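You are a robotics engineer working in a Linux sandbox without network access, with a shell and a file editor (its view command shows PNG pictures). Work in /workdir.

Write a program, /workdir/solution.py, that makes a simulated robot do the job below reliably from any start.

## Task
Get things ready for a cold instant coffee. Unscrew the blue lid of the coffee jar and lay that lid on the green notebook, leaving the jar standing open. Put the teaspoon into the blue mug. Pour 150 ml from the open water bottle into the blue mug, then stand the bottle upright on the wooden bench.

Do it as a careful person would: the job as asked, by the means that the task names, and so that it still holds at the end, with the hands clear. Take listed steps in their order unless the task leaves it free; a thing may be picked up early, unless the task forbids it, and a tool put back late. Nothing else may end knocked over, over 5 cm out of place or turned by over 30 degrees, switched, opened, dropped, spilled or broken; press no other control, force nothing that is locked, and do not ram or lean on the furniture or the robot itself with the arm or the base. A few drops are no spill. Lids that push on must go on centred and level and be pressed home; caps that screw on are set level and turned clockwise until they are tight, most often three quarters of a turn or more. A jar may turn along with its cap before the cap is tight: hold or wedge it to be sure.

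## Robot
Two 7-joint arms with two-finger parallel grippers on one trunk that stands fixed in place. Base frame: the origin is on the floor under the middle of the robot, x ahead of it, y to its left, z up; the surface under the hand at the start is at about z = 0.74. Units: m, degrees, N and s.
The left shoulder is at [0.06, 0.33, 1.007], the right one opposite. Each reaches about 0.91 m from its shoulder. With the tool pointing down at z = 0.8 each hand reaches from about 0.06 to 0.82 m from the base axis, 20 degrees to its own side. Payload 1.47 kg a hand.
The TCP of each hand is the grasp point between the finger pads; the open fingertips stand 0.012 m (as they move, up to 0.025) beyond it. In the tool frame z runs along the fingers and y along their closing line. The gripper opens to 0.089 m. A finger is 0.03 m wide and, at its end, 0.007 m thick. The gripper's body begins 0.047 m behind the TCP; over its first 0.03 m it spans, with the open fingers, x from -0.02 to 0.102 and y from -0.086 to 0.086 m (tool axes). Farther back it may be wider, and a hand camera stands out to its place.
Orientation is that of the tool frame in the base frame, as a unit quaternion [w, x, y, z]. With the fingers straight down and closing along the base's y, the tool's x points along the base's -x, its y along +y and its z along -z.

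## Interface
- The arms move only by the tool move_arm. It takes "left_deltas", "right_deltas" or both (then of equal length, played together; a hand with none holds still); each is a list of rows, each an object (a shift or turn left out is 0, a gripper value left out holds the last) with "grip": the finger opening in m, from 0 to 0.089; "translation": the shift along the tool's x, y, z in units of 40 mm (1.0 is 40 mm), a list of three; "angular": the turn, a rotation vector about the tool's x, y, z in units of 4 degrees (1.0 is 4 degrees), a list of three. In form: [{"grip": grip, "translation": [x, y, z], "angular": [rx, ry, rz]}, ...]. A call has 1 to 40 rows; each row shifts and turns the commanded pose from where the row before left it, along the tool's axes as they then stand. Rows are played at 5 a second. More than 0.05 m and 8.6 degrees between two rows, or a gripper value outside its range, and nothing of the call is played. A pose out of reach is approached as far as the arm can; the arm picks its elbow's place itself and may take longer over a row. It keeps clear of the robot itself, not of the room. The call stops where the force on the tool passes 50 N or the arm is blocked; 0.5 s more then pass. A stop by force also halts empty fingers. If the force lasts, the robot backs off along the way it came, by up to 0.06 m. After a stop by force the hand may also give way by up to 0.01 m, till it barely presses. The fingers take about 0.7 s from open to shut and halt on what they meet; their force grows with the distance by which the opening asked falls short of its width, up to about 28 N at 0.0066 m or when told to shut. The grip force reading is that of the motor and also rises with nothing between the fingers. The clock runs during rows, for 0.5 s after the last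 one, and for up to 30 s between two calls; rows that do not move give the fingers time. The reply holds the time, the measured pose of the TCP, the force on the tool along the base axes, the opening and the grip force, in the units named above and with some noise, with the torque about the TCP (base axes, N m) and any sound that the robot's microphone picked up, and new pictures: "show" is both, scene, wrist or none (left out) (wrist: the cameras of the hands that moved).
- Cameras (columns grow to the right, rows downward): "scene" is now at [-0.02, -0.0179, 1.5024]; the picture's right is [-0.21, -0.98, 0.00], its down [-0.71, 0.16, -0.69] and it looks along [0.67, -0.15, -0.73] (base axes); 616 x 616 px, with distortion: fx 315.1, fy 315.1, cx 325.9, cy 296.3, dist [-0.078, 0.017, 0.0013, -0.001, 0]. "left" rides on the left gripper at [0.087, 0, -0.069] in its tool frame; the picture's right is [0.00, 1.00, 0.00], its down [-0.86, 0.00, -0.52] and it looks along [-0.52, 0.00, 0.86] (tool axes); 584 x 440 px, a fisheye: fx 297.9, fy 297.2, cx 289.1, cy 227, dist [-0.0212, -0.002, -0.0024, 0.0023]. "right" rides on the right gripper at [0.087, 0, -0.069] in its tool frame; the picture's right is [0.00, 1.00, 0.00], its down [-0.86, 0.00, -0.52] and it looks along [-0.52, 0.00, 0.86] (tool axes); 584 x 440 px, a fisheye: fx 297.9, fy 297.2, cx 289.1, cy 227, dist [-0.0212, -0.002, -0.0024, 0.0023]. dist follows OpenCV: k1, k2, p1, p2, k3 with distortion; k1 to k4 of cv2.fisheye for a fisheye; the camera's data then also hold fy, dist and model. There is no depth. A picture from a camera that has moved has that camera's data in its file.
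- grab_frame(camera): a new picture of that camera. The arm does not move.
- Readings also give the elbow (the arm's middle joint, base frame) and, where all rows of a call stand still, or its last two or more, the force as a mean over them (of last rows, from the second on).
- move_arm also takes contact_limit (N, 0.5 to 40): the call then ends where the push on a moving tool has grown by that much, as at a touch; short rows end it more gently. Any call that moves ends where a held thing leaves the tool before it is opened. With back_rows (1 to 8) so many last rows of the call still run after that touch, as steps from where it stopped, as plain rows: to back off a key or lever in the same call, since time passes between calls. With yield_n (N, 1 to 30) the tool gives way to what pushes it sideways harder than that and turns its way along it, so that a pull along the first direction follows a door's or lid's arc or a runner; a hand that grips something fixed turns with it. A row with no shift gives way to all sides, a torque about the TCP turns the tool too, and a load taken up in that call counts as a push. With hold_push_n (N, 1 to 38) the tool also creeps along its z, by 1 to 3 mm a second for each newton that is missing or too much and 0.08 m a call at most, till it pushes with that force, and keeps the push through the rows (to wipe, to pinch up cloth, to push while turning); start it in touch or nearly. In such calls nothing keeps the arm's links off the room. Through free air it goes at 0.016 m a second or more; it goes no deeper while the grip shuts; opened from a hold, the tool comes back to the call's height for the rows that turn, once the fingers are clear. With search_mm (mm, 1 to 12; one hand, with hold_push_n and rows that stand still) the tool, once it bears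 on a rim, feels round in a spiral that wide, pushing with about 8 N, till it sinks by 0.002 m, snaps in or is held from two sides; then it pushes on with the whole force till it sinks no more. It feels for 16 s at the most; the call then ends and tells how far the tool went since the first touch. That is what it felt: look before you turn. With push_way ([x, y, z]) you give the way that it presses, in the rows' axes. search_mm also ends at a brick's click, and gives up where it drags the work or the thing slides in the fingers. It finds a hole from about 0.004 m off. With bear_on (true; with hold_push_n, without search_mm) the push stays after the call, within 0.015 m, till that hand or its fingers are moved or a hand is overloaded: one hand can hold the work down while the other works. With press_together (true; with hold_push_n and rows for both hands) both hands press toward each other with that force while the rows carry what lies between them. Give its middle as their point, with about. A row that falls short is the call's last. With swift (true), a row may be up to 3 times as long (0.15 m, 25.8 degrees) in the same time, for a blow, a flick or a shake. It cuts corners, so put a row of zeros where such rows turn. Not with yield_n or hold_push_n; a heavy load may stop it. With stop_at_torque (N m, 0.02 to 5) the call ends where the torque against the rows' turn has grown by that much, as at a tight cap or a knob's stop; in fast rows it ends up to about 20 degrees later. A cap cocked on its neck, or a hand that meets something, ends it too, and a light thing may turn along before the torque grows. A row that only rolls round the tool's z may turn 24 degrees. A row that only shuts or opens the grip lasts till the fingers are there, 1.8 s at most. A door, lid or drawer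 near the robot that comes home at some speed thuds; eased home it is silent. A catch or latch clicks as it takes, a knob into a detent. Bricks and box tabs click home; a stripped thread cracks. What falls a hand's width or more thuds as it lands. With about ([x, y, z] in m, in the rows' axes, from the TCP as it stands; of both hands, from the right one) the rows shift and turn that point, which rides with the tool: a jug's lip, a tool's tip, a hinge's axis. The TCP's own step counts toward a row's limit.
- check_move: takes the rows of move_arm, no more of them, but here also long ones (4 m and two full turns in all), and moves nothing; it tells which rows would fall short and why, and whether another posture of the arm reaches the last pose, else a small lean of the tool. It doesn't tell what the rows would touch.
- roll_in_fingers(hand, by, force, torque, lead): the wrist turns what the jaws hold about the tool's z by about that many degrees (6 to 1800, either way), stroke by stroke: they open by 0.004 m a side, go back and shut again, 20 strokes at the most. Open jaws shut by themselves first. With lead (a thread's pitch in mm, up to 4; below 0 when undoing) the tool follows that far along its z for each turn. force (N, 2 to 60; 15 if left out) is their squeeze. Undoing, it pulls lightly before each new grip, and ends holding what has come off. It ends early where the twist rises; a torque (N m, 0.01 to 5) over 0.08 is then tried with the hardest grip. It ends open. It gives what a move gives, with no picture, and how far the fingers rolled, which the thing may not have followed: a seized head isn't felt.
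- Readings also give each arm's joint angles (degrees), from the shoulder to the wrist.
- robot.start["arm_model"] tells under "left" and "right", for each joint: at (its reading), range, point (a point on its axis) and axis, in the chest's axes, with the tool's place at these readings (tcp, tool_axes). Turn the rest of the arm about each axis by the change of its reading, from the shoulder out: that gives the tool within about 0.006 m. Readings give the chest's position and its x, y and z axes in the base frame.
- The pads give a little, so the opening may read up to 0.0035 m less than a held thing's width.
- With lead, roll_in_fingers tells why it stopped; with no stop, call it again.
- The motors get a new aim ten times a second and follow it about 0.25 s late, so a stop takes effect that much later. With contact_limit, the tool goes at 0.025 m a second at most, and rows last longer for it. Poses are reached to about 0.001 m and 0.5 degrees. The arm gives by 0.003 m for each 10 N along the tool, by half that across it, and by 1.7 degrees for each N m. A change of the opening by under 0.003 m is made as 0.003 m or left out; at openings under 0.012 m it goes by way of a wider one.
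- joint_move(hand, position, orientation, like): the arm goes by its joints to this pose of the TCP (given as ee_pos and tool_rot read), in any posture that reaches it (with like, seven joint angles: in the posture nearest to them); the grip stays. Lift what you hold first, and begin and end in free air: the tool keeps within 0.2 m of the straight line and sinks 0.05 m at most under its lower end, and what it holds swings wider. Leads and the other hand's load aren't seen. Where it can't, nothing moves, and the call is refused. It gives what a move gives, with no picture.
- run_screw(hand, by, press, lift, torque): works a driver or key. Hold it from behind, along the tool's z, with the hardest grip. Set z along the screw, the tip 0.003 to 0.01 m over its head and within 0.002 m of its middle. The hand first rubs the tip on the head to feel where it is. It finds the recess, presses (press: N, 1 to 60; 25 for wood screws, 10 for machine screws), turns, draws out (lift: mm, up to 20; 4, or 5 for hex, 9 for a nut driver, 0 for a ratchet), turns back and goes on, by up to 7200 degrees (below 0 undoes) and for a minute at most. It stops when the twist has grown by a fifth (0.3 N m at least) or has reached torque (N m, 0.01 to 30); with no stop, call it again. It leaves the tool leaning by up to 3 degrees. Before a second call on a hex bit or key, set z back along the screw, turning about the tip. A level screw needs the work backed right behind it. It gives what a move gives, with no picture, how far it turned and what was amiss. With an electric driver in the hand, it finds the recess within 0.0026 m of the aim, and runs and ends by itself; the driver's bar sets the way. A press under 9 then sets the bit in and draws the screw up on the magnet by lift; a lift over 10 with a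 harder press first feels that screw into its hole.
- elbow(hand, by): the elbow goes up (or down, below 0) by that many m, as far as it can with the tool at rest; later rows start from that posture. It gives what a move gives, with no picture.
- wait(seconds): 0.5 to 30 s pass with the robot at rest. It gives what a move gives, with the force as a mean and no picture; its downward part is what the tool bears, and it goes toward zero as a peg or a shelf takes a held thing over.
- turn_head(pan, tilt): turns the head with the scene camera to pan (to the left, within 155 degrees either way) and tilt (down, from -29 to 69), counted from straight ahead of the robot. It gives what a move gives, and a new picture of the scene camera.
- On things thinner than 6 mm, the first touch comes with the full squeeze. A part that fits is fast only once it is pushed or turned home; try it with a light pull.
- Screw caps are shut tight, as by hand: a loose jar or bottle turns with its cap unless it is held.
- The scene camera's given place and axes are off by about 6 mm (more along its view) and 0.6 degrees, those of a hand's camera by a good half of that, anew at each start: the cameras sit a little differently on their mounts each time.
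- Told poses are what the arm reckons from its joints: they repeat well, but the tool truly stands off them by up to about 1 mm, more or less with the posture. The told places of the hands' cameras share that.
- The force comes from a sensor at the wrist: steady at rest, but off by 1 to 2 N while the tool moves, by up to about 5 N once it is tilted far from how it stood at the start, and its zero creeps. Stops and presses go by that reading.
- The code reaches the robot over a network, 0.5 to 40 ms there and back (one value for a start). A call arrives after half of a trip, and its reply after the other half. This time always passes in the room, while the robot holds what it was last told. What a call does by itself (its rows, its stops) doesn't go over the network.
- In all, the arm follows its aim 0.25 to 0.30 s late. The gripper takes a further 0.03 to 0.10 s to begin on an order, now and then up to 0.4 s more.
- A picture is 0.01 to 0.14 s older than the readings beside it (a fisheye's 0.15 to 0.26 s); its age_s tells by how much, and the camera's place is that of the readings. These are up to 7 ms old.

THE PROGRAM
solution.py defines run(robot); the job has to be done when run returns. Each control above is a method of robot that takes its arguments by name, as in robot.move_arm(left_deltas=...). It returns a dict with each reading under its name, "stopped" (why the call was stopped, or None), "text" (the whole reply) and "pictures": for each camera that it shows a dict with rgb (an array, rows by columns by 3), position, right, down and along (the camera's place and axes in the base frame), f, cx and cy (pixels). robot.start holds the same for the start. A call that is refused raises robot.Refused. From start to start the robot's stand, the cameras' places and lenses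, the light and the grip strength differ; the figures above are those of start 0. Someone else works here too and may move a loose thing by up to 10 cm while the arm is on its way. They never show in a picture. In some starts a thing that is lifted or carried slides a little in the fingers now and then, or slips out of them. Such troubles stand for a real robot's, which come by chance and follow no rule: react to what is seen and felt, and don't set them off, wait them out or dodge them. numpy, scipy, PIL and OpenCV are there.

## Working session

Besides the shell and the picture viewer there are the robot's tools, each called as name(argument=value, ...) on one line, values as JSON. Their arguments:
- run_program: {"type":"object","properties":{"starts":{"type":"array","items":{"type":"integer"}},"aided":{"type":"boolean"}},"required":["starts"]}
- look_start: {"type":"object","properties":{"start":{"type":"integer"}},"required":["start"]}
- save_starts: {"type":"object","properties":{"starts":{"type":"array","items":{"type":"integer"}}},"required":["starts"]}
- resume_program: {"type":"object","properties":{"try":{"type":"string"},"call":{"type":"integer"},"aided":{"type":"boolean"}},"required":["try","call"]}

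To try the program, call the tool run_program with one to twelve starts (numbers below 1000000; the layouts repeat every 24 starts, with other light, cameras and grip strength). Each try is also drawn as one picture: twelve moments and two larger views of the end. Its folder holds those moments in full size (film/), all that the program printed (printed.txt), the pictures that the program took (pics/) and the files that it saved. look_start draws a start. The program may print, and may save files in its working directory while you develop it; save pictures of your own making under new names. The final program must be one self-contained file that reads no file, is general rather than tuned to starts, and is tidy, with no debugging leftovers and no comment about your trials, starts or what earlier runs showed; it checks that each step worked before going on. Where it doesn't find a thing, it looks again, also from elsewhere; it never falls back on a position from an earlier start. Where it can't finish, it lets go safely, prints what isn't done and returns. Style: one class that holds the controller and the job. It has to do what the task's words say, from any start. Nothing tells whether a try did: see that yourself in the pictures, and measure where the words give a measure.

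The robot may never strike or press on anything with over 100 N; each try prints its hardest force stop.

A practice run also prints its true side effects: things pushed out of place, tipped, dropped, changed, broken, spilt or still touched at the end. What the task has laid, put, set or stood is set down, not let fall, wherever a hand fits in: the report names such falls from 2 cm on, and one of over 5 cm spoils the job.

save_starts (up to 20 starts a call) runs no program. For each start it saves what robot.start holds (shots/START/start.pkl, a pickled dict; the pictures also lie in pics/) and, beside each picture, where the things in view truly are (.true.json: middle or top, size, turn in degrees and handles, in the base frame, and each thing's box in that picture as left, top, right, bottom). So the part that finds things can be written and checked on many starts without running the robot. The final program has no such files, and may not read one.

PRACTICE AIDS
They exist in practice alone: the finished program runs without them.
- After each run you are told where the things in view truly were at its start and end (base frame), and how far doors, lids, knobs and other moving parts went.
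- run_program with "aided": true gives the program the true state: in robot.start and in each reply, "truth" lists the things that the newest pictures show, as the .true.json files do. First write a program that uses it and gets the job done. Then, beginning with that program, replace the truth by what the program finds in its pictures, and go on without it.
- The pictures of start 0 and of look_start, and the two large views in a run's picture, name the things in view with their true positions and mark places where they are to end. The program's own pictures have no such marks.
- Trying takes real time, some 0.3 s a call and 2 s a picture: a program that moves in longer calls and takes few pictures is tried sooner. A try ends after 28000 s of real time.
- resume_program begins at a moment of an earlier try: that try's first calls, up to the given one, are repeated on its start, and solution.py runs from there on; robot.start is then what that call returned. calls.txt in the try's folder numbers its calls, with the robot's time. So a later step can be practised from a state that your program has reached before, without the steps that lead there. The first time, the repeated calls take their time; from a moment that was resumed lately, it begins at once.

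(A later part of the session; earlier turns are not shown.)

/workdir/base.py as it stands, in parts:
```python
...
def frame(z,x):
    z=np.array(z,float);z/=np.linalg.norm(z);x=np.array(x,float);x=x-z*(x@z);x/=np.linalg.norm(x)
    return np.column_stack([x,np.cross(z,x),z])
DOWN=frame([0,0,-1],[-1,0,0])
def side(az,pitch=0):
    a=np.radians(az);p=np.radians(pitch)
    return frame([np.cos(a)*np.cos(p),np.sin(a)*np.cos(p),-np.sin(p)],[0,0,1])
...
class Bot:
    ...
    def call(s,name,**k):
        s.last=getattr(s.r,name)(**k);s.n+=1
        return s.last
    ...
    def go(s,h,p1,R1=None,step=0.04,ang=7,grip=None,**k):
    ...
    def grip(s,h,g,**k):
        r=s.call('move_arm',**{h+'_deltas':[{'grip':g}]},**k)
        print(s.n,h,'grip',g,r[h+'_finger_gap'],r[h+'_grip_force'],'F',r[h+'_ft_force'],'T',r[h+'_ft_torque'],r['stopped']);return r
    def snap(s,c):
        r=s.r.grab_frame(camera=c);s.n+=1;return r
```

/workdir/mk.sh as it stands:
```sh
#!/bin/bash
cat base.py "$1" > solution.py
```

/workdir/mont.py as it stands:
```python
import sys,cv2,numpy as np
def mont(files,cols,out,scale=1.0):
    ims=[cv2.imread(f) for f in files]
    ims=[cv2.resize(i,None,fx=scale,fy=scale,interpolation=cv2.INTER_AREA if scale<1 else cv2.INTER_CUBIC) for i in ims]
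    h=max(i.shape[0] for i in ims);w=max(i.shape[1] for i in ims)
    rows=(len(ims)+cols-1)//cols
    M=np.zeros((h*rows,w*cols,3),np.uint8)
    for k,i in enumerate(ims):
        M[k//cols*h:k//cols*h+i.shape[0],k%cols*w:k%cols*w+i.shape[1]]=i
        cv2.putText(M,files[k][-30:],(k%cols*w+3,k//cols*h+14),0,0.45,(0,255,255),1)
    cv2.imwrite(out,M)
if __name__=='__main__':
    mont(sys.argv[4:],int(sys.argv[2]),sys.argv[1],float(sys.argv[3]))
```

run_program(starts=[24], aided=true)

```text
start 24: the program ran to its end; ended at 54 s after 22 calls; force stops 0; side effects: none; picture: runs/004_start24/film.png
truly, at the start (base frame, m): coffee jar middle [0.34, -0.03, 0.821], turned -90.0 degrees; teaspoon middle [0.33, 0.15, 0.747], turned -90.0 degrees; mug middle [0.35, -0.218, 0.787], turned -90.0 degrees; water bottle middle [0.54, -0.05, 0.846], turned -90.0 degrees; work bench top [0.735, 0.17, 0.74], turned -90.0 degrees; lid middle [0.34, -0.03, 0.893], turned -90.0 degrees; notebook middle [0.58, -0.23, 0.747], turned -90.0 degrees
truly, at the end (base frame, m): coffee jar middle [0.34, -0.03, 0.821], turned -90.0 degrees; teaspoon middle [0.33, 0.15, 0.747], turned -90.0 degrees; mug middle [0.35, -0.218, 0.787], turned -90.0 degrees; water bottle middle [0.54, -0.05, 0.846], turned -90.0 degrees; work bench top [0.735, 0.17, 0.74], turned -90.0 degrees; lid middle [0.34, -0.03, 0.893], turned -90.0 degrees; right key socket middle [0.495, 0.096, 0.747], slid to -0.0 (shut 0.0, open 0.0); down key socket middle [0.494, 0.115, 0.747], slid to -0.0 (shut 0.0, open 0.0); end key socket middle [0.514, 0.097, 0.747], slid to -0.0 (shut 0.0, open 0.0); up key socket middle [0.513, 0.116, 0.747], slid to -0.0 (shut 0.0, open 0.0); page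 down key socket middle [0.532, 0.098, 0.747], slid to -0.0 (shut 0.0, open 0.0); notebook middle [0.58, -0.23, 0.747], turned -90.0 degrees; page up key socket middle [0.551, 0.099, 0.747], slid to -0.0 (shut 0.0, open 0.0); half-built keyboard middle [0.525, 0.24, 0.75], turned -87.0 degrees; lid middle [0.66, -0.01, 0.746], turned -90.0 degrees; channel down button middle [0.785, -0.18, 0.757], slid to -0.0 (shut 0.0, open 0.002)
truly, parts that move: channel down button slides from 0 (shut) to 2 (open) mm: -0 at the start, -0 to -0 on the way, -0 at the end; volume down button slides from 0 (shut) to 2 (open) mm: -0 at the start, -0 to -0 on the way, -0 at the end; channel up button slides from 0 (shut) to 2 (open) mm: -0 at the start, -0 to -0 on the way, -0 at the end; volume up button slides from 0 (shut) to 2 (open) mm: -0 at the start, -0 to -0 on the way, -0 at the end; right key socket slides from 0 (shut) to 0 (open) mm: -0 at the start, -0 to -0 on the way, -0 at the end; end key socket slides from 0 (shut) to 0 (open) mm: -0 at the start, -0 to -0 on the way, -0 at the end; page down key socket slides from 0 (shut) to 0 (open) mm: -0 at the start, -0 to -0 on the way, -0 at the end; page up key socket slides from 0 (shut) to 0 (open) mm: -0 at the start, -0 to -0 on the way, -0 at the end
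e': [0.495, 0.096, 0.747], 'moves': 'slides', 'axis': [0.0, 0.0, -1.0], 'now': -0.0, 'shut_open': [0.0, 0.0]}, {'name': 'end key socket', 'centre': [0.514, 0.097, 0.747], 'moves': 'slides', 'axis': [0.0, 0.0, -1.0], 'now': -0.0, 'shut_open': [0.0, 0.0]}, {'name': 'page down key socket', 'centre': [0.532, 0.098, 0.747], 'moves': 'slides', 'axis': [0.0, 0.0, -1.0], 'now': -0.0, 'shut_open': [0.0, 0.0]}, {'name': 'channel up button', 'centre': [0.807, -0.183, 0.757], 'handles': [[0.807, -0.183, 0.759]], 'moves': 'slides', 'axis': [0.0, 0.0, -1.0], 'now': -0.0, 'shut_open': [0.0, 0.002]}, {'name': 'page up key socket', 'centre': [0.551, 0.099, 0.747], 'moves': 'slides', 'axis': [0.0, 0.0, -1.0], 'now': -0.0, 'shut_open': [0.0, 0.0]}, {'name': 'rechargeable battery', 'centre': [0.78, -0.087, 0.747], 'size': [0.014, 0.05, 0.014], 'yaw': -96.0, 'tilt': 15, 'foot_top_z': [0.738, 0.756]}], 'pictures': {}}
12 right at [ 0.5403 -0.2003  0.95  ] err [ 0.3 -0.3  0. ] 0.36 q [17.6, 34.6, -38.1, 114.6, 89.7, 115.6, -145.9] F [0.3, -2.1, -0.7] T [0.13, 0.04, 0.02] gap 0.0888 t 38.9
13 right at [ 0.5392 -0.2001  0.8289] err [-0.8 -0.1 -1.1] 0.44 q [14.6, 52.1, -34.2, 109.1, 93.4, 116.7, -157.0] F [0.2, -1.7, -0.4] T [0.07, 0.04, 0.0] gap 0.0888 t 40.4
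14 right at [ 0.5404 -0.1301  0.8312] err [ 0.4 -0.1  1.2] 0.19 q [20.7, 49.5, -30.6, 111.8, 98.9, 111.2, -155.4] F [0.3, -1.7, -0.7] T [0.12, 0.04, 0.01] gap 0.0888 t 41.5
15 right at [ 0.5397 -0.2002  0.9492] err [-0.3 -0.2 -0.8] 0.0 q [18.5, 34.8, -39.1, 114.9, 90.0, 115.8, -145.9] F [0.3, -1.6, -0.8] T [0.14, 0.05, 0.01] gap 0.0888 t 42.9
16 left at [0.3592 0.1505 0.9505] err [-0.8  0.5  0.5] 0.16 q [53.1, -24.0, -20.3, 141.6, -9.2, 61.4, -141.2] F [0.1, -0.3, 0.3] T [0.04, -0.01, 0.02] gap 0.0888 t 44.6
17 left at [0.3304 0.1691 0.8201] err [ 0.4 -0.9  0.1] 0.16 q [37.4, -14.2, -7.2, 159.2, -3.0, 34.9, -57.1] F [-0.2, -0.2, 0.4] T [0.03, -0.03, 0.01] gap 0.0888 t 47.8
18 left at [0.339  0.1405 0.9502] err [-1.   0.5  0.2] 0.49 q [73.3, -56.8, -89.3, 162.2, 46.2, 47.1, -135.4] F [-0.5, -0.2, 0.3] T [0.04, -0.02, 0.08] gap 0.0888 t 50.9
19 left at [0.3398 0.14   0.8095] err [-0.2  0.  -0.5] 0.23 q [97.1, -66.5, -123.1, 151.8, 36.9, 41.8, -152.4] F [-0.5, -0.5, 0.1] T [0.0, -0.01, 0.07] gap 0.0888 t 52.3
20 left at [0.3404 0.0602 0.8101] err [0.4 0.2 0.1] 0.0 q [106.8, -79.6, -118.4, 152.0, 44.4, 24.3, -157.1] F [-0.6, -0.3, 0.5] T [0.06, -0.02, 0.1] gap 0.0888 t 53.5
['stopped', 'text', 'taken', 'truth', 'pictures'] taken
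```

```bash
cd /workdir; ls -R runs/004_start24; cut -c1-500 runs/004_start24/printed.txt | head -90; cat runs/004_start24/calls.txt | cut -c1-200
```

```text
runs/004_start24:
calls.txt
film
film.png
pics
printed.txt
solution.py

runs/004_start24/film:
00_0s.png
01_7s.png
02_13s.png
03_18s.png
04_29s.png
05_34s.png
06_39s.png
07_40s.png
08_48s.png
09_52s.png
10_53s.png
11_54s.png

runs/004_start24/pics:
000_left.json
000_left.png
000_right.json
000_right.png
000_scene.json
000_scene.png
012_right.json
012_right.png
013_right.json
013_right.png
014_right.json
014_right.png
018_right.json
018_right.png
018_scene.json
018_scene.png
019_right.json
019_right.png
019_scene.json
019_scene.png
020_right.json
020_right.png
022_left.json
022_left.png
023_left.json
023_left.png
025_left.json
025_left.png
026_left.json
026_left.png
026_scene.json
026_scene.png
027_left.json
027_left.png
027_scene.json
027_scene.png
028_left.json
028_left.png
/workdir/runs/004_start24 True ['Refused', 'start']
<class 'list'> [{'name': 'coffee jar', 'centre': [0.34, -0.03, 0.821], 'size': [0.08, 0.08, 0.163], 'yaw': -90.0, 'tilt': 0, 'foot_top_z': [0.74, 0.903]}, {'name': 'teaspoon', 'centre': [0.33, 0.15, 0.747], 'size': [0.14, 0.029, 0.014], 'yaw': -90.0, 'tilt': 0, 'foot_top_z': [0.74, 0.754], 'handles': [[0.33, 0.169, 0.747]]}, {'name': 'mug', 'centre': [0.35, -0.218, 0.787], 'size': [0.116, 0.078, 0.095], 'yaw': -90.0, 'tilt': 0, 'foot_top_z': [0.74, 0.835], 'handles': [[0.35, -0.272, 0.795]]}, {'
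0.5 1.1 [0.0, 0.1, 0.0] [0.0, 0.1, 0.0] [-0.01, -0.01, -0.01]
0.5 2.1 [-0.1, 0.0, 0.2] [0.0, 0.0, -0.1] [0.0, -0.01, 0.0]
2 4.6 [-0.3, 0.1, 0.0] [0.0, 0.0, 0.0] [0.0, 0.0, 0.0]
2 7.1 [-0.1, 0.0, -0.1] [0.0, 0.1, -0.1] [-0.01, 0.01, 0.0]
5 12.6 [-0.3, 0.1, 0.1] [0.0, -0.1, 0.0] [0.0, 0.0, 0.0]
5 18.2 [-0.2, -0.1, 0.1] [0.0, 0.0, -0.1] [0.01, 0.0, 0.0]
10 28.7 [0.1, 0.0, 0.1] [-0.1, -0.1, 0.0] [0.01, -0.01, 0.0]
time: 28.7
left_ee_pos: [0.3722, 0.1222, 1.1675]
left_tool_rot: [0.0, 0.001, 1.0, 0.0]
left_ft_force: [0.1, 0.0, 0.1]
left_mean force: [-0.09, -0.05, 0.04]
left_ft_torque: [0.0, 0.01, 0.0]
left_finger_gap: 0.0888
left_grip_force: 0.0
left_joint angles: [56.8, -17.8, -18.0, 100.9, -5.5, 96.1, -141.0]
left_elbow: [0.0509, 0.374, 1.3009]
right_ee_pos: [0.36, -0.155, 1.1232]
right_tool_rot: [0.0, 0.001, 1.0, 0.0]
right_ft_force: [-0.1, -0.1, 0.0]
right_mean force: [-0.01, -0.05, -0.04]
right_ft_torque: [0.01, -0.01, 0.0]
right_finger_gap: 0.0888
right_grip_force: 0.0
right_joint angles: [61.9, -26.9, -23.0, 114.4, -10.2, 90.6, -138.9]
right_elbow: [0.0361, -0.4189, 1.2901]
chest position: [-0.0001, -0.0002, 1.0069]
chest axes: [[1.0, 0.0, 0.0], [0.0, 1.0, 0.0], [0.0, 0.0, 1.0]]
8 right at [ 0.36   -0.1998  0.9994] err [ 0.   0.2 -0.6] 0.16 q [57.2, -33.5, -27.7, 138.3, -15.6, 72.8, -141.6] F [0.0, 0.0, 0.0] T [0.0, 0.01, 0.01] gap 0.0888 t 30.0
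9 right at [ 0.4204 -0.2     0.9011] err [0.4 0.  1.1] 0.28 q [59.9, -14.6, -39.0, 140.3, -11.6, 51.9, -150.9] F [-0.3, -0.5, 0.0] T [0.07, -0.04, 0.0] gap 0.0888 t 31.2
10 right at [ 0.499  -0.1995  1.0003] err [-1.   0.5  0.3] 0.58 q [49.3, -4.3, -31.7, 115.6, -2.6, 67.7, -71.8] F [0.0, -0.3, -0.4] T [0.05, 0.01, 0.0] gap 0.0888 t 34.5
time: 35.7
left_ee_pos: [0.3722, 0.1222, 1.1675]
left_tool_rot: [0.0, 0.001, 1.0, 0.0]
left_ft_force: [0.1, -0.2, 0.3]
left_mean force: [0.06, 0.08, 0.15]
left_ft_torque: [0.03, 0.01, 0.01]
left_finger_gap: 0.0888
left_grip_force: 0.1
left_joint angles: [56.8, -17.8, -18.0, 100.9, -5.5, 96.1, -141.0]
left_elbow: [0.0509, 0.374, 1.3009]
right_ee_pos: [0.4988, -0.1993, 1.0004]
right_tool_rot: [0.003, 0.704, 0.71, 0.002]
right_ft_force: [0.0, -0.3, -0.2]
right_mean force: [0.07, -0.28, -0.21]
right_ft_torque: [0.05, 0.0, 0.0]
right_finger_gap: 0.0888
right_grip_force: 0.0
right_joint angles: [49.3, -4.4, -31.7, 115.7, -2.6, 67.7, -71.9]
right_elbow: [0.0949, -0.3312, 1.303]
right joints allow a turn about the tool's z of: [240.0, -100.0]
chest position: [-0.0001, -0.0002, 1.0069]
chest axes: [[1.0, 0.0, 0.0], [0.0, 1.0, 0.0], [0.0, 0.0, 1.0]]
{'stopped': None, 'text': 'every row is in reach', 'every row is in reach': '', 'truth': [{'name': 'coffee jar', 'centre': [0.34, -0.03, 0.821], 'size': [0.08, 0.08, 0.163], 'yaw': -90.0, 'tilt': 0, 'foot_top_z': [0.74, 0.903]}, {'name': 'teaspoon', 'centre': [0.33, 0.15, 0.747], 'size': [0.14, 0.029, 0.014], 'yaw': -90.0, 'tilt': 0, 'foot_top_z': [0.74, 0.754], 'handles': [[0.33, 0.169, 0.747]]}, {'name': 'mug', 'centre': [0.35, -0.218, 0.787], 'size': [0.116, 0.078, 0.095], 'yaw': -90.0, 'tilt
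12 right at [ 0.5403 -0.2003  0.95  ] err [ 0.3 -0.3  0. ] 0.36 q [17.6, 34.6, -38.1, 114.6, 89.7, 115.6, -145.9] F [0.3, -2.1, -0.7] T [0.13, 0.04, 0.02] gap 0.0888 t 38.9
13 right at [ 0.5392 -0.2001  0.8289] err [-0.8 -0.1 -1.1] 0.44 q [14.6, 52.1, -34.2, 109.1, 93.4, 116.7, -157.0] F [0.2, -1.7, -0.4] T [0.07, 0.04, 0.0] gap 0.0888 t 40.4
14 right at [ 0.5404 -0.1301  0.8312] err [ 0.4 -0.1  1.2] 0.19 q [20.7, 49.5, -30.6, 111.8, 98.9, 111.2, -155.4] F [0.3, -1.7, -0.7] T [0.12, 0.04, 0.01] gap 0.0888 t 41.5
15 right at [ 0.5397 -0.2002  0.9492] err [-0.3 -0.2 -0.8] 0.0 q [18.5, 34.8, -39.1, 114.9, 90.0, 115.8, -145.9] F [0.3, -1.6, -0.8] T [0.14, 0.05, 0.01] gap 0.0888 t 42.9
16 left at [0.3592 0.1505 0.9505] err [-0.8  0.5  0.5] 0.16 q [53.1, -24.0, -20.3, 141.6, -9.2, 61.4, -141.2] F [0.1, -0.3, 0.3] T [0.04, -0.01, 0.02] gap 0.0888 t 44.6
17 left at [0.3304 0.1691 0.8201] err [ 0.4 -0.9  0.1] 0.16 q [37.4, -14.2, -7.2, 159.2, -3.0, 34.9, -57.1] F [-0.2, -0.2, 0.4] T [0.03, -0.03, 0.01] gap 0.0888 t 47.8
18 left at [0.339  0.1405 0.9502] err [-1.   0.5  0.2] 0.49 q [73.3, -56.8, -89.3, 162.2, 46.2, 47.1, -135.4] F [-0.5, -0.2, 0.3] T [0.04, -0.02, 0.08] gap 0.0888 t 50.9
19 left at [0.3398 0.14   0.8095] err [-0.2  0.  -0.5] 0.23 q [97.1, -66.5, -123.1, 151.8, 36.9, 41.8, -152.4] F [-0.5, -0.5, 0.1] T [0.0, -0.01, 0.07] gap 0.0888 t 52.3
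20 left at [0.3404 0.0602 0.8101] err [0.4 0.2 0.1] 0.0 q [106.8, -79.6, -118.4, 152.0, 44.4, 24.3, -157.1] F [-0.6, -0.3, 0.5] T [0.06, -0.02, 0.1] gap 0.0888 t 53.5
['stopped', 'text', 'taken', 'truth', 'pictures'] taken
1 1.1 s wait
2 2.1 s wait
3 4.6 s wait
4 7.1 s wait
5 12.6 s wait
6 18.2 s wait
7 28.7 s wait
8 30.0 s move_arm
9 31.2 s move_arm
10 34.5 s move_arm
11 35.7 s move_arm
12 35.7 s check_move
13 38.9 s move_arm
14 40.4 s move_arm
15 41.5 s move_arm
16 42.9 s move_arm
17 44.6 s move_arm
18 47.8 s move_arm
19 50.9 s move_arm
20 52.3 s move_arm
21 53.5 s move_arm
22 53.5 s grab_frame
```

View /workdir/runs/004_start24/film.png

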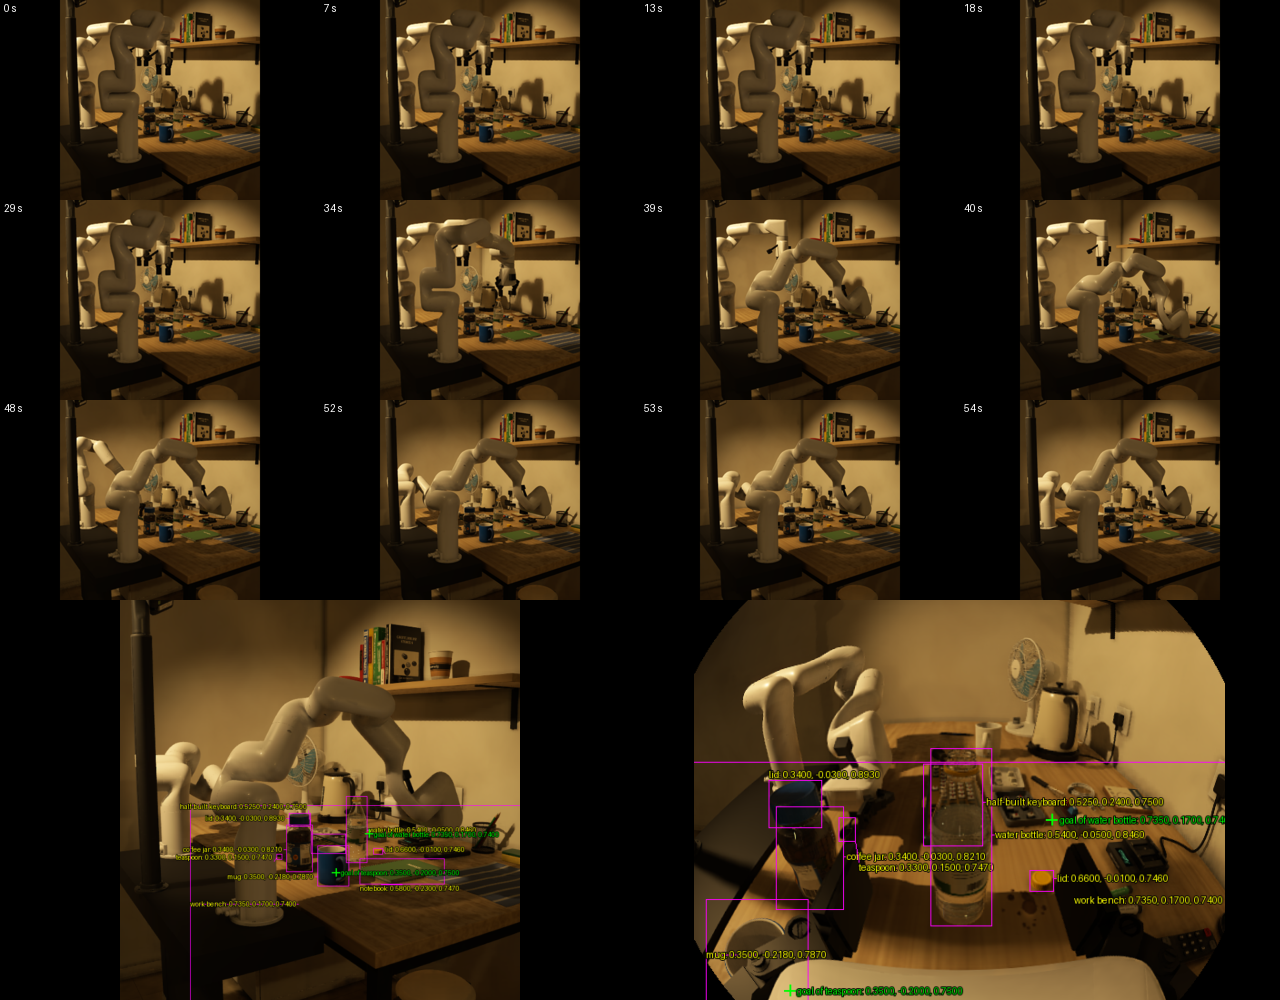

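```bash
cd /workdir; p=runs/004_start24/pics; python3 mont.py v/a.png 3 1 $p/{012,013,014,018,019,020}_right.png $p/{022,023,025,026,027}_left.png; python3 mont.py v/b.png 2 1.5 $p/{019,020}_right.png $p/{026,027}_left.png
```

```text
(no output)
```

View /workdir/v/a.png

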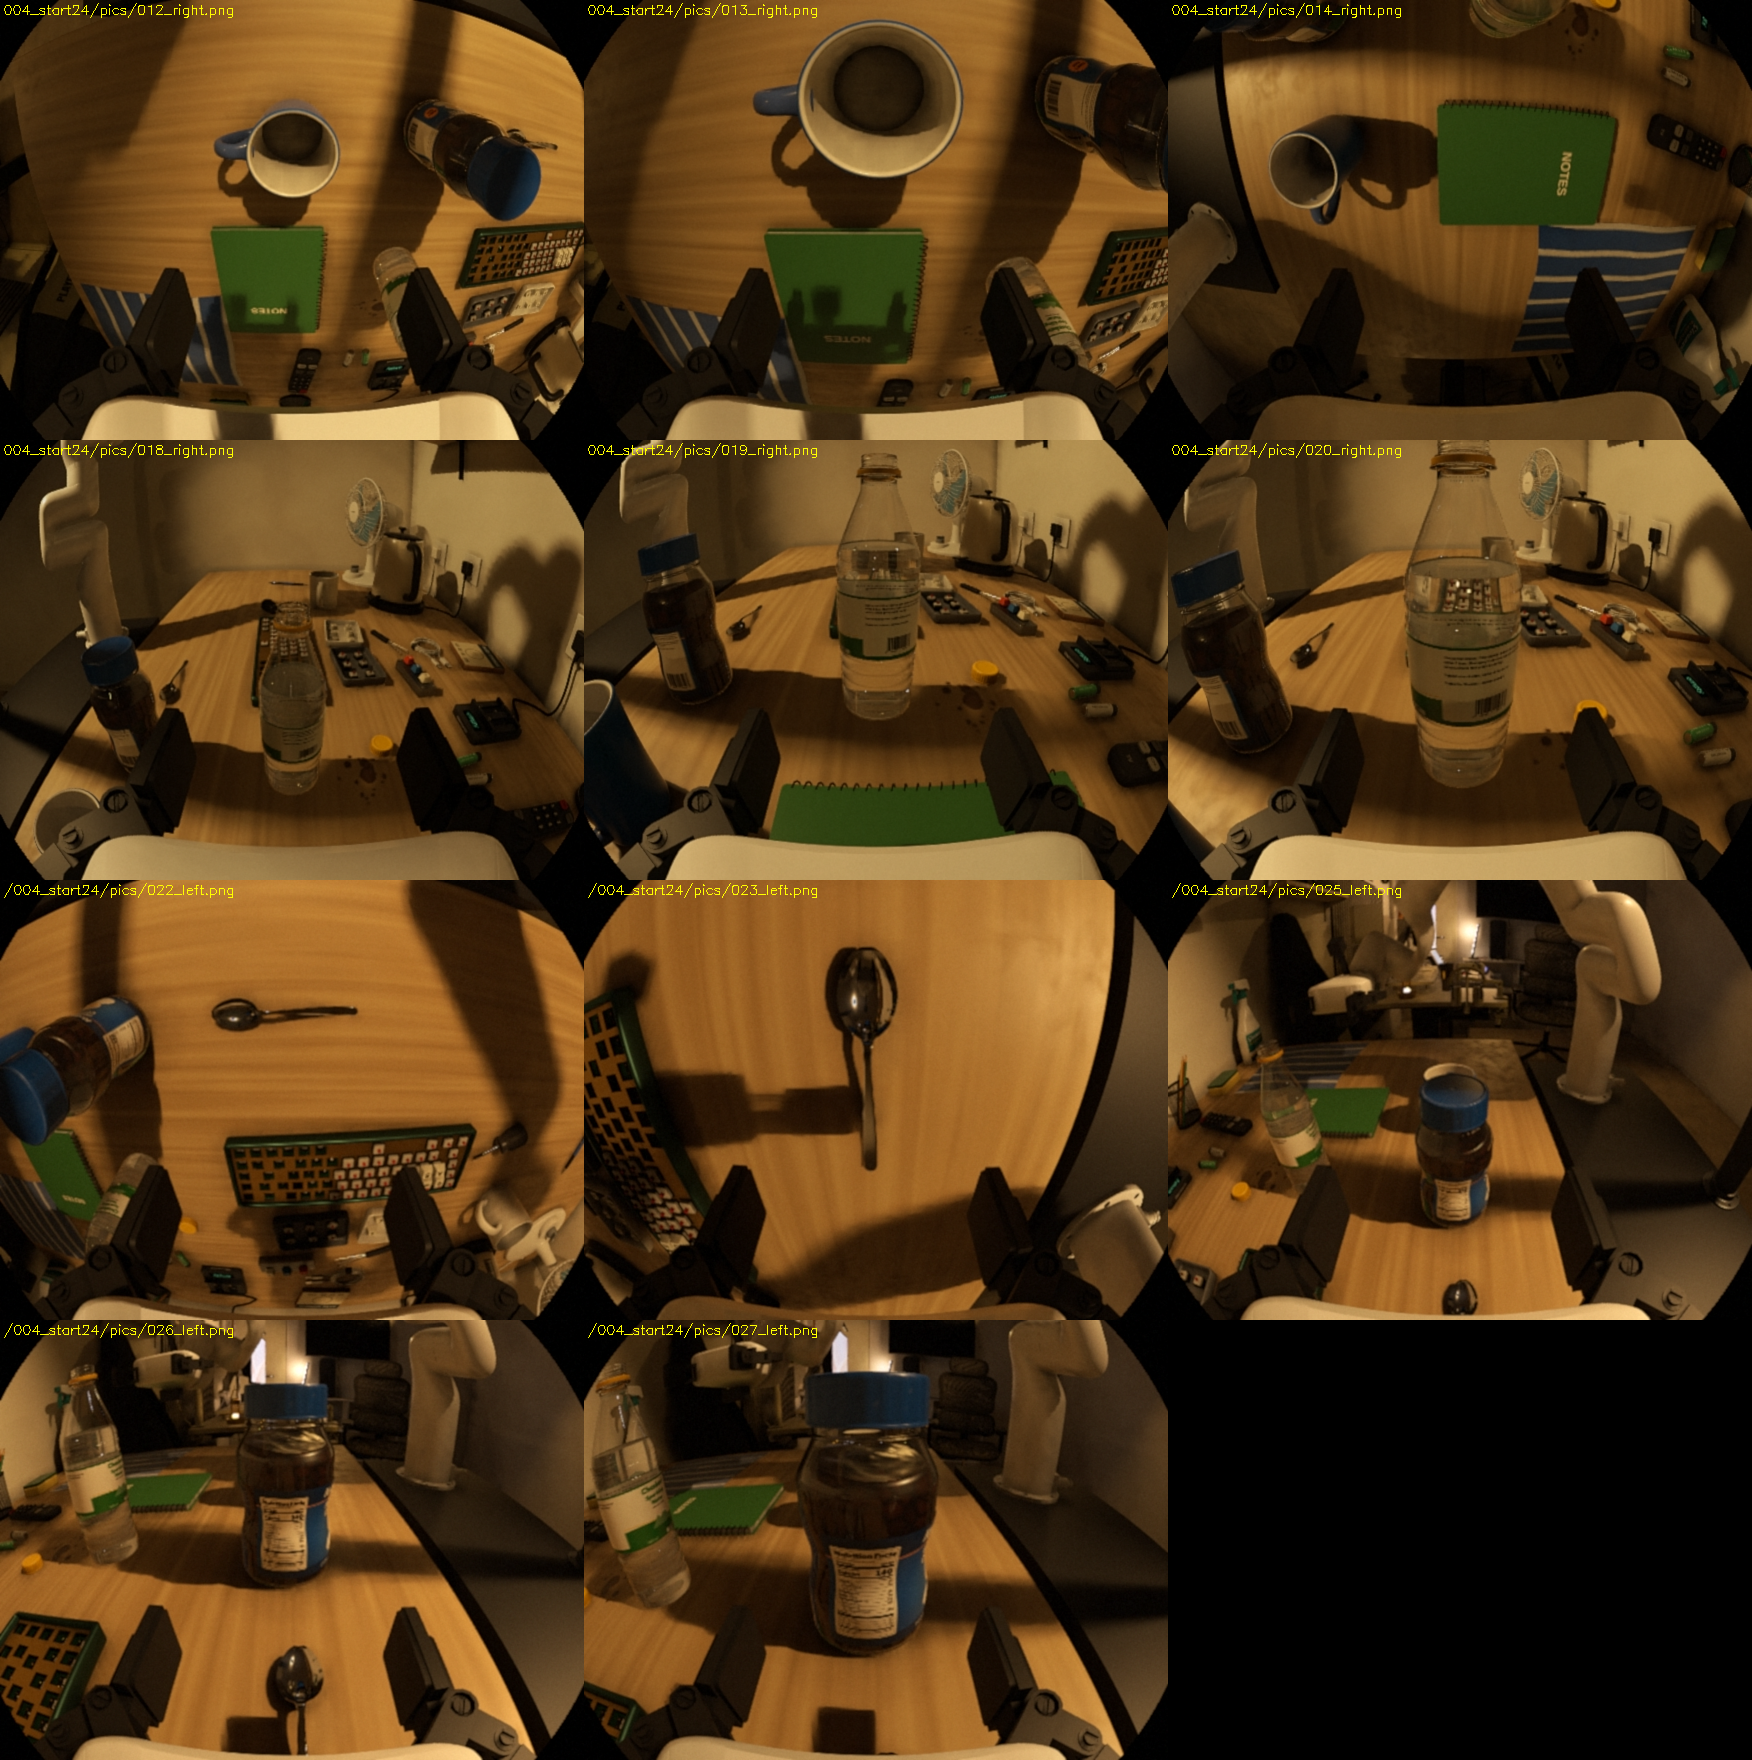

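```bash
cd /workdir; cat > cam.py <<'E'
import numpy as np, cv2, json
class Cam:
    def __init__(s,d):
        s.rgb=d['rgb'];s.p=np.array(d['position'],float)
        M=np.array([d['right'],d['down'],d['along']],float);u,_,v=np.linalg.svd(M);s.M=u@v
        s.f=np.array([d['f'],d.get('fy',d['f'])]);s.c=np.array([d['cx'],d['cy']]);s.k=np.array(d.get('dist',[0]*5),float);s.fish=d.get('model')=='fisheye'
    def proj(s,X):
        c=(np.asarray(X,float)-s.p)@s.M.T;k=s.k
        if s.fish:
            r=np.hypot(c[...,0],c[...,1])+1e-12;t=np.arctan2(r,c[...,2]);t2=t*t
            td=t*(1+t2*(k[0]+t2*(k[1]+t2*(k[2]+t2*k[3]))))
            return c[...,:2]*(td/r)[...,None]*s.f+s.c
        x=c[...,0]/c[...,2];y=c[...,1]/c[...,2];r2=x*x+y*y;g=1+r2*(k[0]+r2*(k[1]+r2*k[4]))
        return np.stack([x*g+2*k[2]*x*y+k[3]*(r2+2*x*x),y*g+k[2]*(r2+2*y*y)+2*k[3]*x*y],-1)*s.f+s.c
    def ray(s,uv):
        m=(np.asarray(uv,float)-s.c)/s.f;k=s.k
        if s.fish:
            td=np.linalg.norm(m,axis=-1)+1e-12;t=td.copy()
            for _ in range(8):
                t2=t*t;t=td/(1+t2*(k[0]+t2*(k[1]+t2*(k[2]+t2*k[3]))))
            c=np.concatenate([m*(np.sin(t)/td)[...,None],np.cos(t)[...,None]],-1)
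        else:
            K=np.array([[s.f[0],0,s.c[0]],[0,s.f[1],s.c[1]],[0,0,1]])
            n=cv2.undistortPoints(np.asarray(uv,float).reshape(-1,1,2),K,k).reshape(m.shape)
            c=np.concatenate([n,np.ones(m.shape[:-1]+(1,))],-1);c/=np.linalg.norm(c,axis=-1,keepdims=True)
        return c@s.M
    def plane(s,uv,z):
        d=s.ray(uv);return s.p+d*((z-s.p[2])/d[...,2])[...,None]
    def sample(s,X):
        uv=s.proj(X).astype(np.float32);return cv2.remap(s.rgb,uv[...,0],uv[...,1],cv2.INTER_CUBIC)
def load(f):
    f=f.replace('.png','');d=json.load(open(f+'.json'));d['rgb']=cv2.imread(f+'.png')[...,::-1].copy();return Cam(d)
def sideview(c,ax,z0=0.72,z1=0.97,w=0.06,res=0.00025,gam=0.7,grid=True):
    d=np.array([ax[0]-c.p[0],ax[1]-c.p[1],0]);d/=np.linalg.norm(d);r=np.array([d[1],-d[0],0])
    u=np.arange(-w,w,res);z=np.arange(z1,z0,-res)
    X=np.array([ax[0],ax[1],0])+u[None,:,None]*r+z[:,None,None]*np.array([0,0,1])
    im=(255*(c.sample(X)/255.)**gam).astype(np.uint8)[...,::-1].copy()
    if grid:
      for zz in np.arange(np.ceil(z0*100)/100,z1,0.01):
        y=int((z1-zz)/res);cv2.line(im,(0,y),(14,y),(0,255,255),1);cv2.putText(im,'%.2f'%zz,(16,y+4),0,0.4,(0,255,255),1)
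        for uu in np.arange(-0.05,0.051,0.01): cv2.circle(im,(int((uu+w)/res),y),1,(0,0,255),-1)
    return im
def topview(c,ctr,z,w=0.08,res=0.00025,gam=0.7):
    u=np.arange(w,-w,-res)
    X=np.stack(np.broadcast_arrays(ctr[0]+u[:,None],ctr[1]+u[None,:],z),-1)
    im=(255*(c.sample(X)/255.)**gam).astype(np.uint8)[...,::-1].copy()
    for a in np.arange(0,2*w,0.01):
        for b in np.arange(0,2*w,0.01): cv2.circle(im,(int(a/res),int(b/res)),1,(0,0,255),-1)
    return im
E
python3 -c "
from cam import *
p='runs/004_start24/pics/'
cv2.imwrite('v/a.png',np.hstack([sideview(load(p+'019_right'),[.54,-.05]),sideview(load(p+'020_right'),[.54,-.05]),sideview(load(p+'026_left'),[.34,-.03]),sideview(load(p+'027_left'),[.34,-.03])]))
cv2.imwrite('v/b.png',np.hstack([topview(load(p+'013_right'),[.35,-.2],0.835),topview(load(p+'023_left'),[.33,.15],0.748),sideview(load(p+'026_left'),[.33,.15])[:640]]))
"
```

```text
(no output)
```

View /workdir/v/a.png

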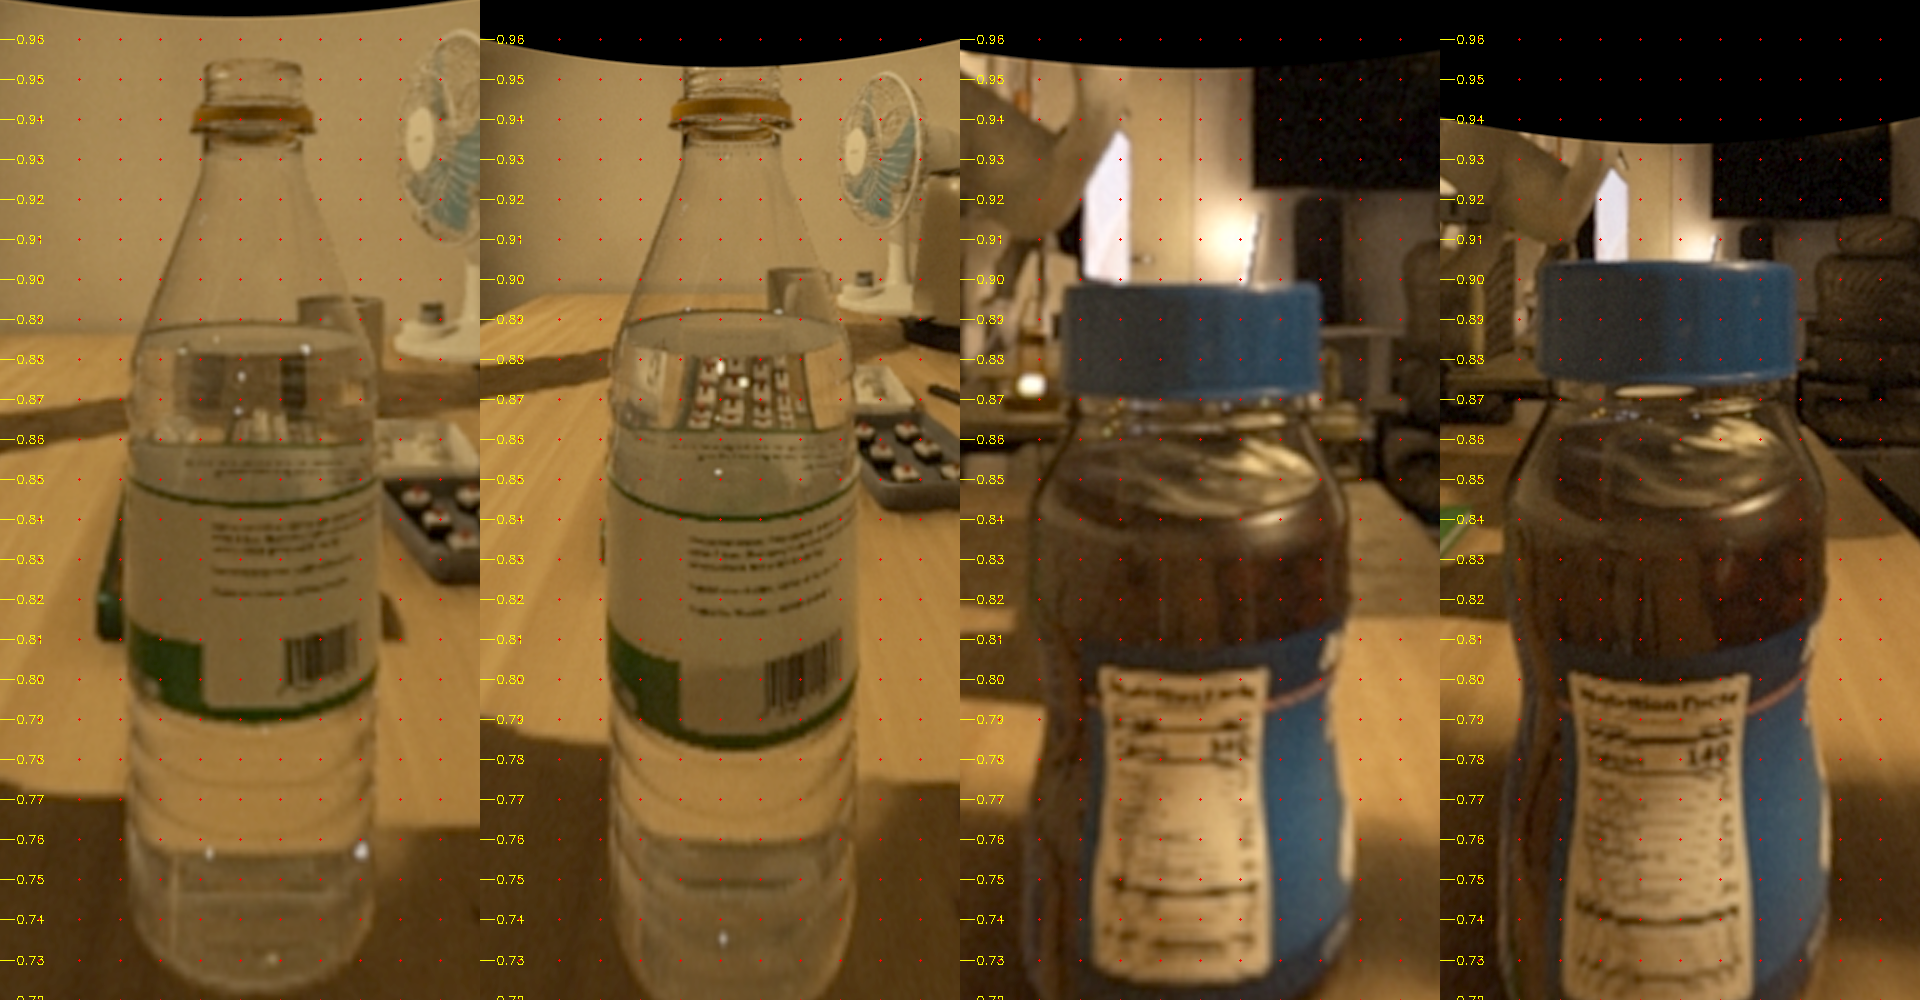

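View /workdir/v/b.png

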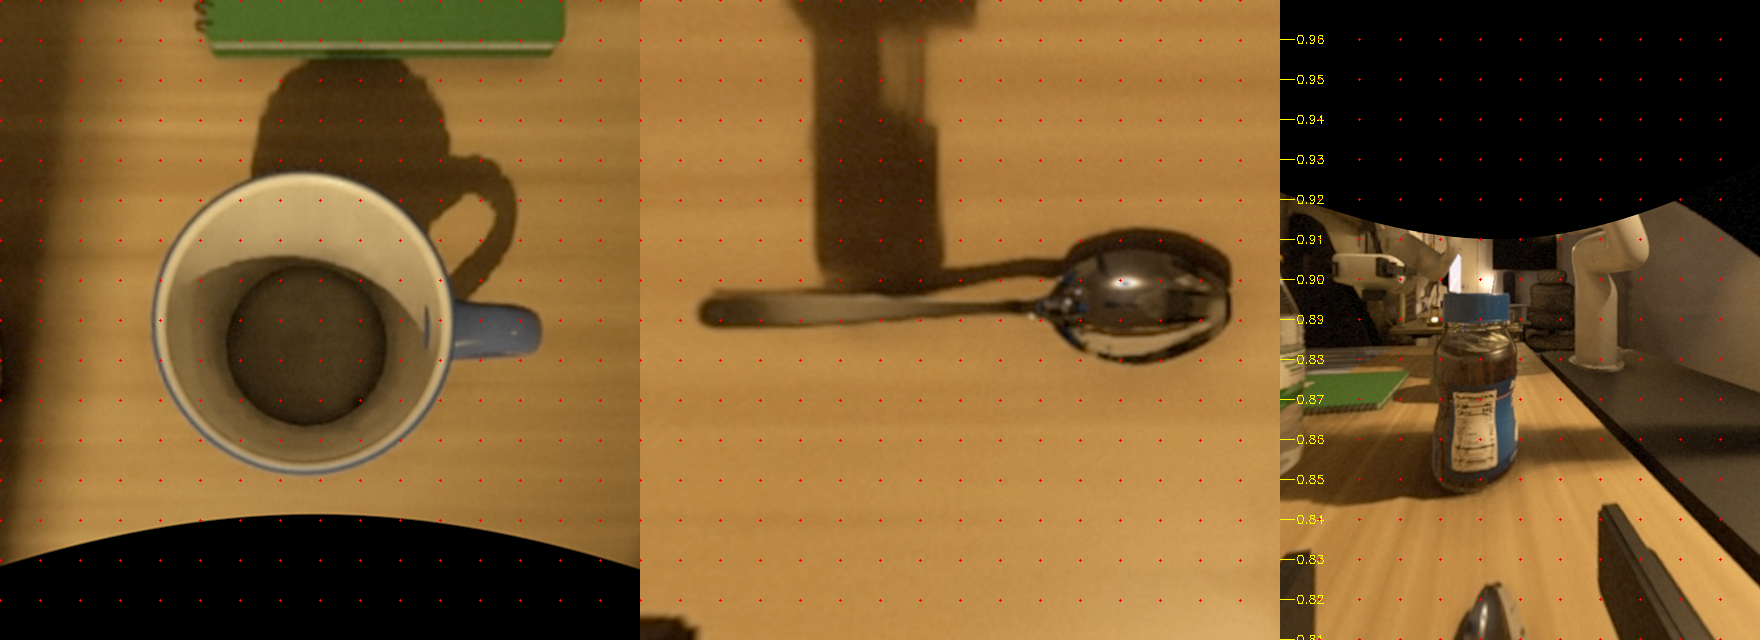

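```bash
cd /workdir; cat > e2.py <<'E'
def run(robot):
    b=Bot(robot)
    T={t['name']:t for t in robot.start['truth']}
    J=np.array(T['coffee jar']['centre']);N=np.array([0.58,J[1]-0.2,0.754])
    def at(p,z,d=(0,0)):return np.array([p[0]+d[0],p[1]+d[1],z])
    def still(h,n=3,**k):
        r=b.call('move_arm',**{h+'_deltas':[{}]*n},**k);print('still',b.n,r[h+'_mean force'],r[h+'_ft_torque'],r['left_mean force'],r['left_ft_torque']);return r
    b.go('left',at(J,1.0,(0,0.18)),frame([0,0,-1],[0,-1,0]))
    S=side(-90,5)
    b.go('left',at(J,0.95,(0,0.12)),S)
    b.go('left',at(J,0.80)-S[:,2]*0.09,S)
    b.go('left',at(J,0.80),S,step=0.015)
    b.grip('left',0.0)
    still('left',show='both')
    b.go('right',at(J,1.0),DOWN)
    still('right',show='both')
    b.go('right',at(J,0.93),DOWN)
    b.go('right',at(J,0.90),DOWN,step=0.01,contact_limit=5)
    still('right',show='both')
    b.grip('right',0.0)
    still('right',show='both'); b.snap('left')
    r=b.call('roll_in_fingers',hand='right',by=-900,force=30,lead=-3,torque=2.0)
    print(r['text'])
    still('right',show='both'); b.snap('left')
E
./mk.sh e2.py
```

```text
(no output)
```

run_program(starts=[2], aided=true)

```text
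start 2: the program ran to its end; ended at 55 s after 17 calls; force stops 0; side effects: coffee jar is still touched; coffee jar/cap is still touched; picture: runs/005_start2/film.png
truly, at the start (base frame, m): coffee jar middle [0.34, 0.02, 0.821], turned -90.0 degrees; teaspoon middle [0.33, 0.2, 0.747], turned -90.0 degrees; mug middle [0.35, -0.168, 0.787], turned -90.0 degrees; water bottle middle [0.54, 0.0, 0.846], turned -90.0 degrees; work bench top [0.735, 0.22, 0.74], turned -90.0 degrees; lid middle [0.34, 0.02, 0.893], turned -90.0 degrees; half-built keyboard middle [0.525, 0.29, 0.75], turned -87.0 degrees; letter keycap middle [0.521, 0.361, 0.768], turned -90.0 degrees; letter keycap middle [0.52, 0.38, 0.768], turned -90.0 degrees; letter keycap middle [0.54, 0.367, 0.768], turned -90.0 degrees
truly, at the end (base frame, m): coffee jar middle [0.34, 0.02, 0.821], turned -90.0 degrees; teaspoon middle [0.33, 0.2, 0.747], turned -90.0 degrees; mug middle [0.35, -0.168, 0.787], turned -90.0 degrees; water bottle middle [0.54, 0.0, 0.846], turned -90.0 degrees; work bench top [0.735, 0.22, 0.74], turned -90.0 degrees; lid middle [0.34, 0.019, 0.902], turned -70.0 degrees; notebook middle [0.58, -0.18, 0.747], turned -90.0 degrees; half-built keyboard middle [0.525, 0.29, 0.75], turned -87.0 degrees; red key switch middle [0.648, 0.203, 0.749], turned -85.0 degrees; red key switch middle [0.642, 0.235, 0.749], turned -96.0 degrees; letter keycap middle [0.521, 0.361, 0.768], turned -90.0 degrees; brown key switch middle [0.679, 0.207, 0.749], turned -74.0 degrees; red key switch middle [0.638, 0.269, 0.749], turned -118.0 degrees; switch tray middle [0.66, 0.24, 0.749], turned -83.0 degrees; letter keycap middle [0.54, 0.367, 0.768], turned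 -90.0 degrees; letter keycap middle [0.52, 0.38, 0.768], turned -90.0 degrees
5, -123.3] F [-1.0, 2.0, 0.8] T [0.08, -0.01, 0.13] gap 0.0888 t 6.4
3 left at [0.3397 0.1094 0.8072] err [-0.3 -0.3 -0.6] 0.43 q [96.2, -74.5, -118.8, 155.8, 28.7, 26.8, -143.8] F [-0.6, 1.9, 0.5] T [0.06, 0.0, 0.07] gap 0.0888 t 7.9
4 left at [0.3402 0.02   0.8002] err [0.2 0.  0.2] 0.33 q [110.7, -91.3, -116.3, 153.3, 30.9, 6.4, -145.4] F [-0.3, 2.1, 0.8] T [0.1, 0.01, 0.06] gap 0.0888 t 9.7
5 left grip 0.0 0.0768 27.8 F [-0.2, 2.5, 0.7] T [0.06, 0.02, 0.01] None
still 6 [-0.53, 2.24, 0.76] [0.09, 0.0, 0.09] [-0.53, 2.24, 0.76] [0.09, 0.0, 0.09]
7 right at [0.3397 0.021  1.0006] err [-0.3  1.   0.6] 0.16 q [52.6, -5.1, -1.1, 117.0, -0.2, 68.1, -128.5] F [-0.2, 0.5, 0.2] T [-0.06, -0.04, 0.01] gap 0.0888 t 14.1
still 8 [-0.25, 0.27, 0.1] [-0.05, -0.03, 0.0] [-0.54, 1.93, 0.7] [0.09, -0.03, 0.13]
9 right at [0.34   0.0203 0.9303] err [0.  0.3 0.3] 0.2 q [52.0, -1.6, -0.6, 125.1, 0.0, 56.6, -128.7] F [0.1, 0.3, -0.1] T [-0.04, 0.02, 0.01] gap 0.0888 t 16.3
STOP stopped in row 4 (right hand): the force on the tool changed by as much as was asked (hand on the other arm); the commanded pose now lies on the row's line, as far along as the tool got
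10 right at [0.3398 0.0201 0.9052] err [-0.2  0.1  5.2] 0.16 q [51.7, 0.2, -0.4, 127.5, 0.0, 52.2, -128.6] F [0.3, -0.7, -0.4] T [-0.03, 0.0, -0.02] gap 0.0888 t 18.3
still 11 [0.03, -0.5, -0.34] [0.0, 0.0, 0.01] [-0.69, 2.35, 0.68] [-0.06, 0.01, 0.08]
12 right grip 0.0 0.0655 28.3 F [-0.1, 0.7, -0.2] T [0.0, 0.0, 0.08] None
still 13 [-0.19, 0.67, -0.22] [0.0, 0.01, 0.07] [-0.36, 1.72, 0.69] [0.04, -0.01, 0.02]
time: 54.1
left_ee_pos: [0.34, 0.0204, 0.8001]
left_tool_rot: [-0.48, -0.521, 0.521, -0.477]
left_ft_force: [-0.6, 2.0, 0.4]
left_ft_torque: [0.0, 0.01, 0.03]
left_finger_gap: 0.0768
left_grip_force: 27.7
left_joint angles: [110.6, -91.4, -116.4, 153.3, 30.7, 6.6, -145.5]
left_elbow: [0.2069, 0.5871, 0.9771]
right_ee_pos: [0.3393, 0.0202, 0.9139]
right_tool_rot: [-0.003, -0.173, 0.985, 0.001]
right_ft_force: [0.0, 0.1, 0.0]
right_ft_torque: [-0.02, 0.0, 0.0]
right_finger_gap: 0.0655
right_grip_force: 27.6
right_joint angles: [40.5, -0.4, 10.7, 126.6, 0.5, 54.0, -149.0]
right_elbow: [0.0909, -0.2909, 1.3001]
chest position: [0.0, -0.0001, 1.0071]
chest axes: [[1.0, 0.0, 0.0], [0.0, 1.0, 0.0], [0.0, 0.0, 1.0]]
head pan, tilt: [-13.4, 52.6]
fingers rolled: -380.0
strokes: 3
stopped: it has come off its thread and is still held
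still 16 [0.02, 0.15, 0.03] [-0.02, 0.01, 0.0] [-0.88, 2.06, 0.53] [0.07, -0.06, 0.14]
```

```bash
cd /workdir; p=runs/005_start2/pics; ls $p | grep png; cat runs/005_start2/calls.txt; python3 mont.py v/a.png 3 1 $(ls $p/*.png | tail -n 12)
```

```text
000_left.png
000_right.png
000_scene.png
007_left.png
007_scene.png
009_right.png
009_scene.png
012_right.png
012_scene.png
014_right.png
014_scene.png
015_left.png
018_right.png
018_scene.png
019_left.png
1 3.2 s move_arm
2 6.4 s move_arm
3 7.9 s move_arm
4 9.7 s move_arm
5 11.3 s move_arm
6 12.4 s move_arm
7 14.1 s move_arm
8 15.2 s move_arm
9 16.3 s move_arm
10 18.3 s move_arm
11 19.5 s move_arm
12 21.2 s move_arm
13 22.4 s move_arm
14 22.5 s grab_frame
15 54.1 s roll_in_fingers
16 55.3 s move_arm
17 55.3 s grab_frame
```

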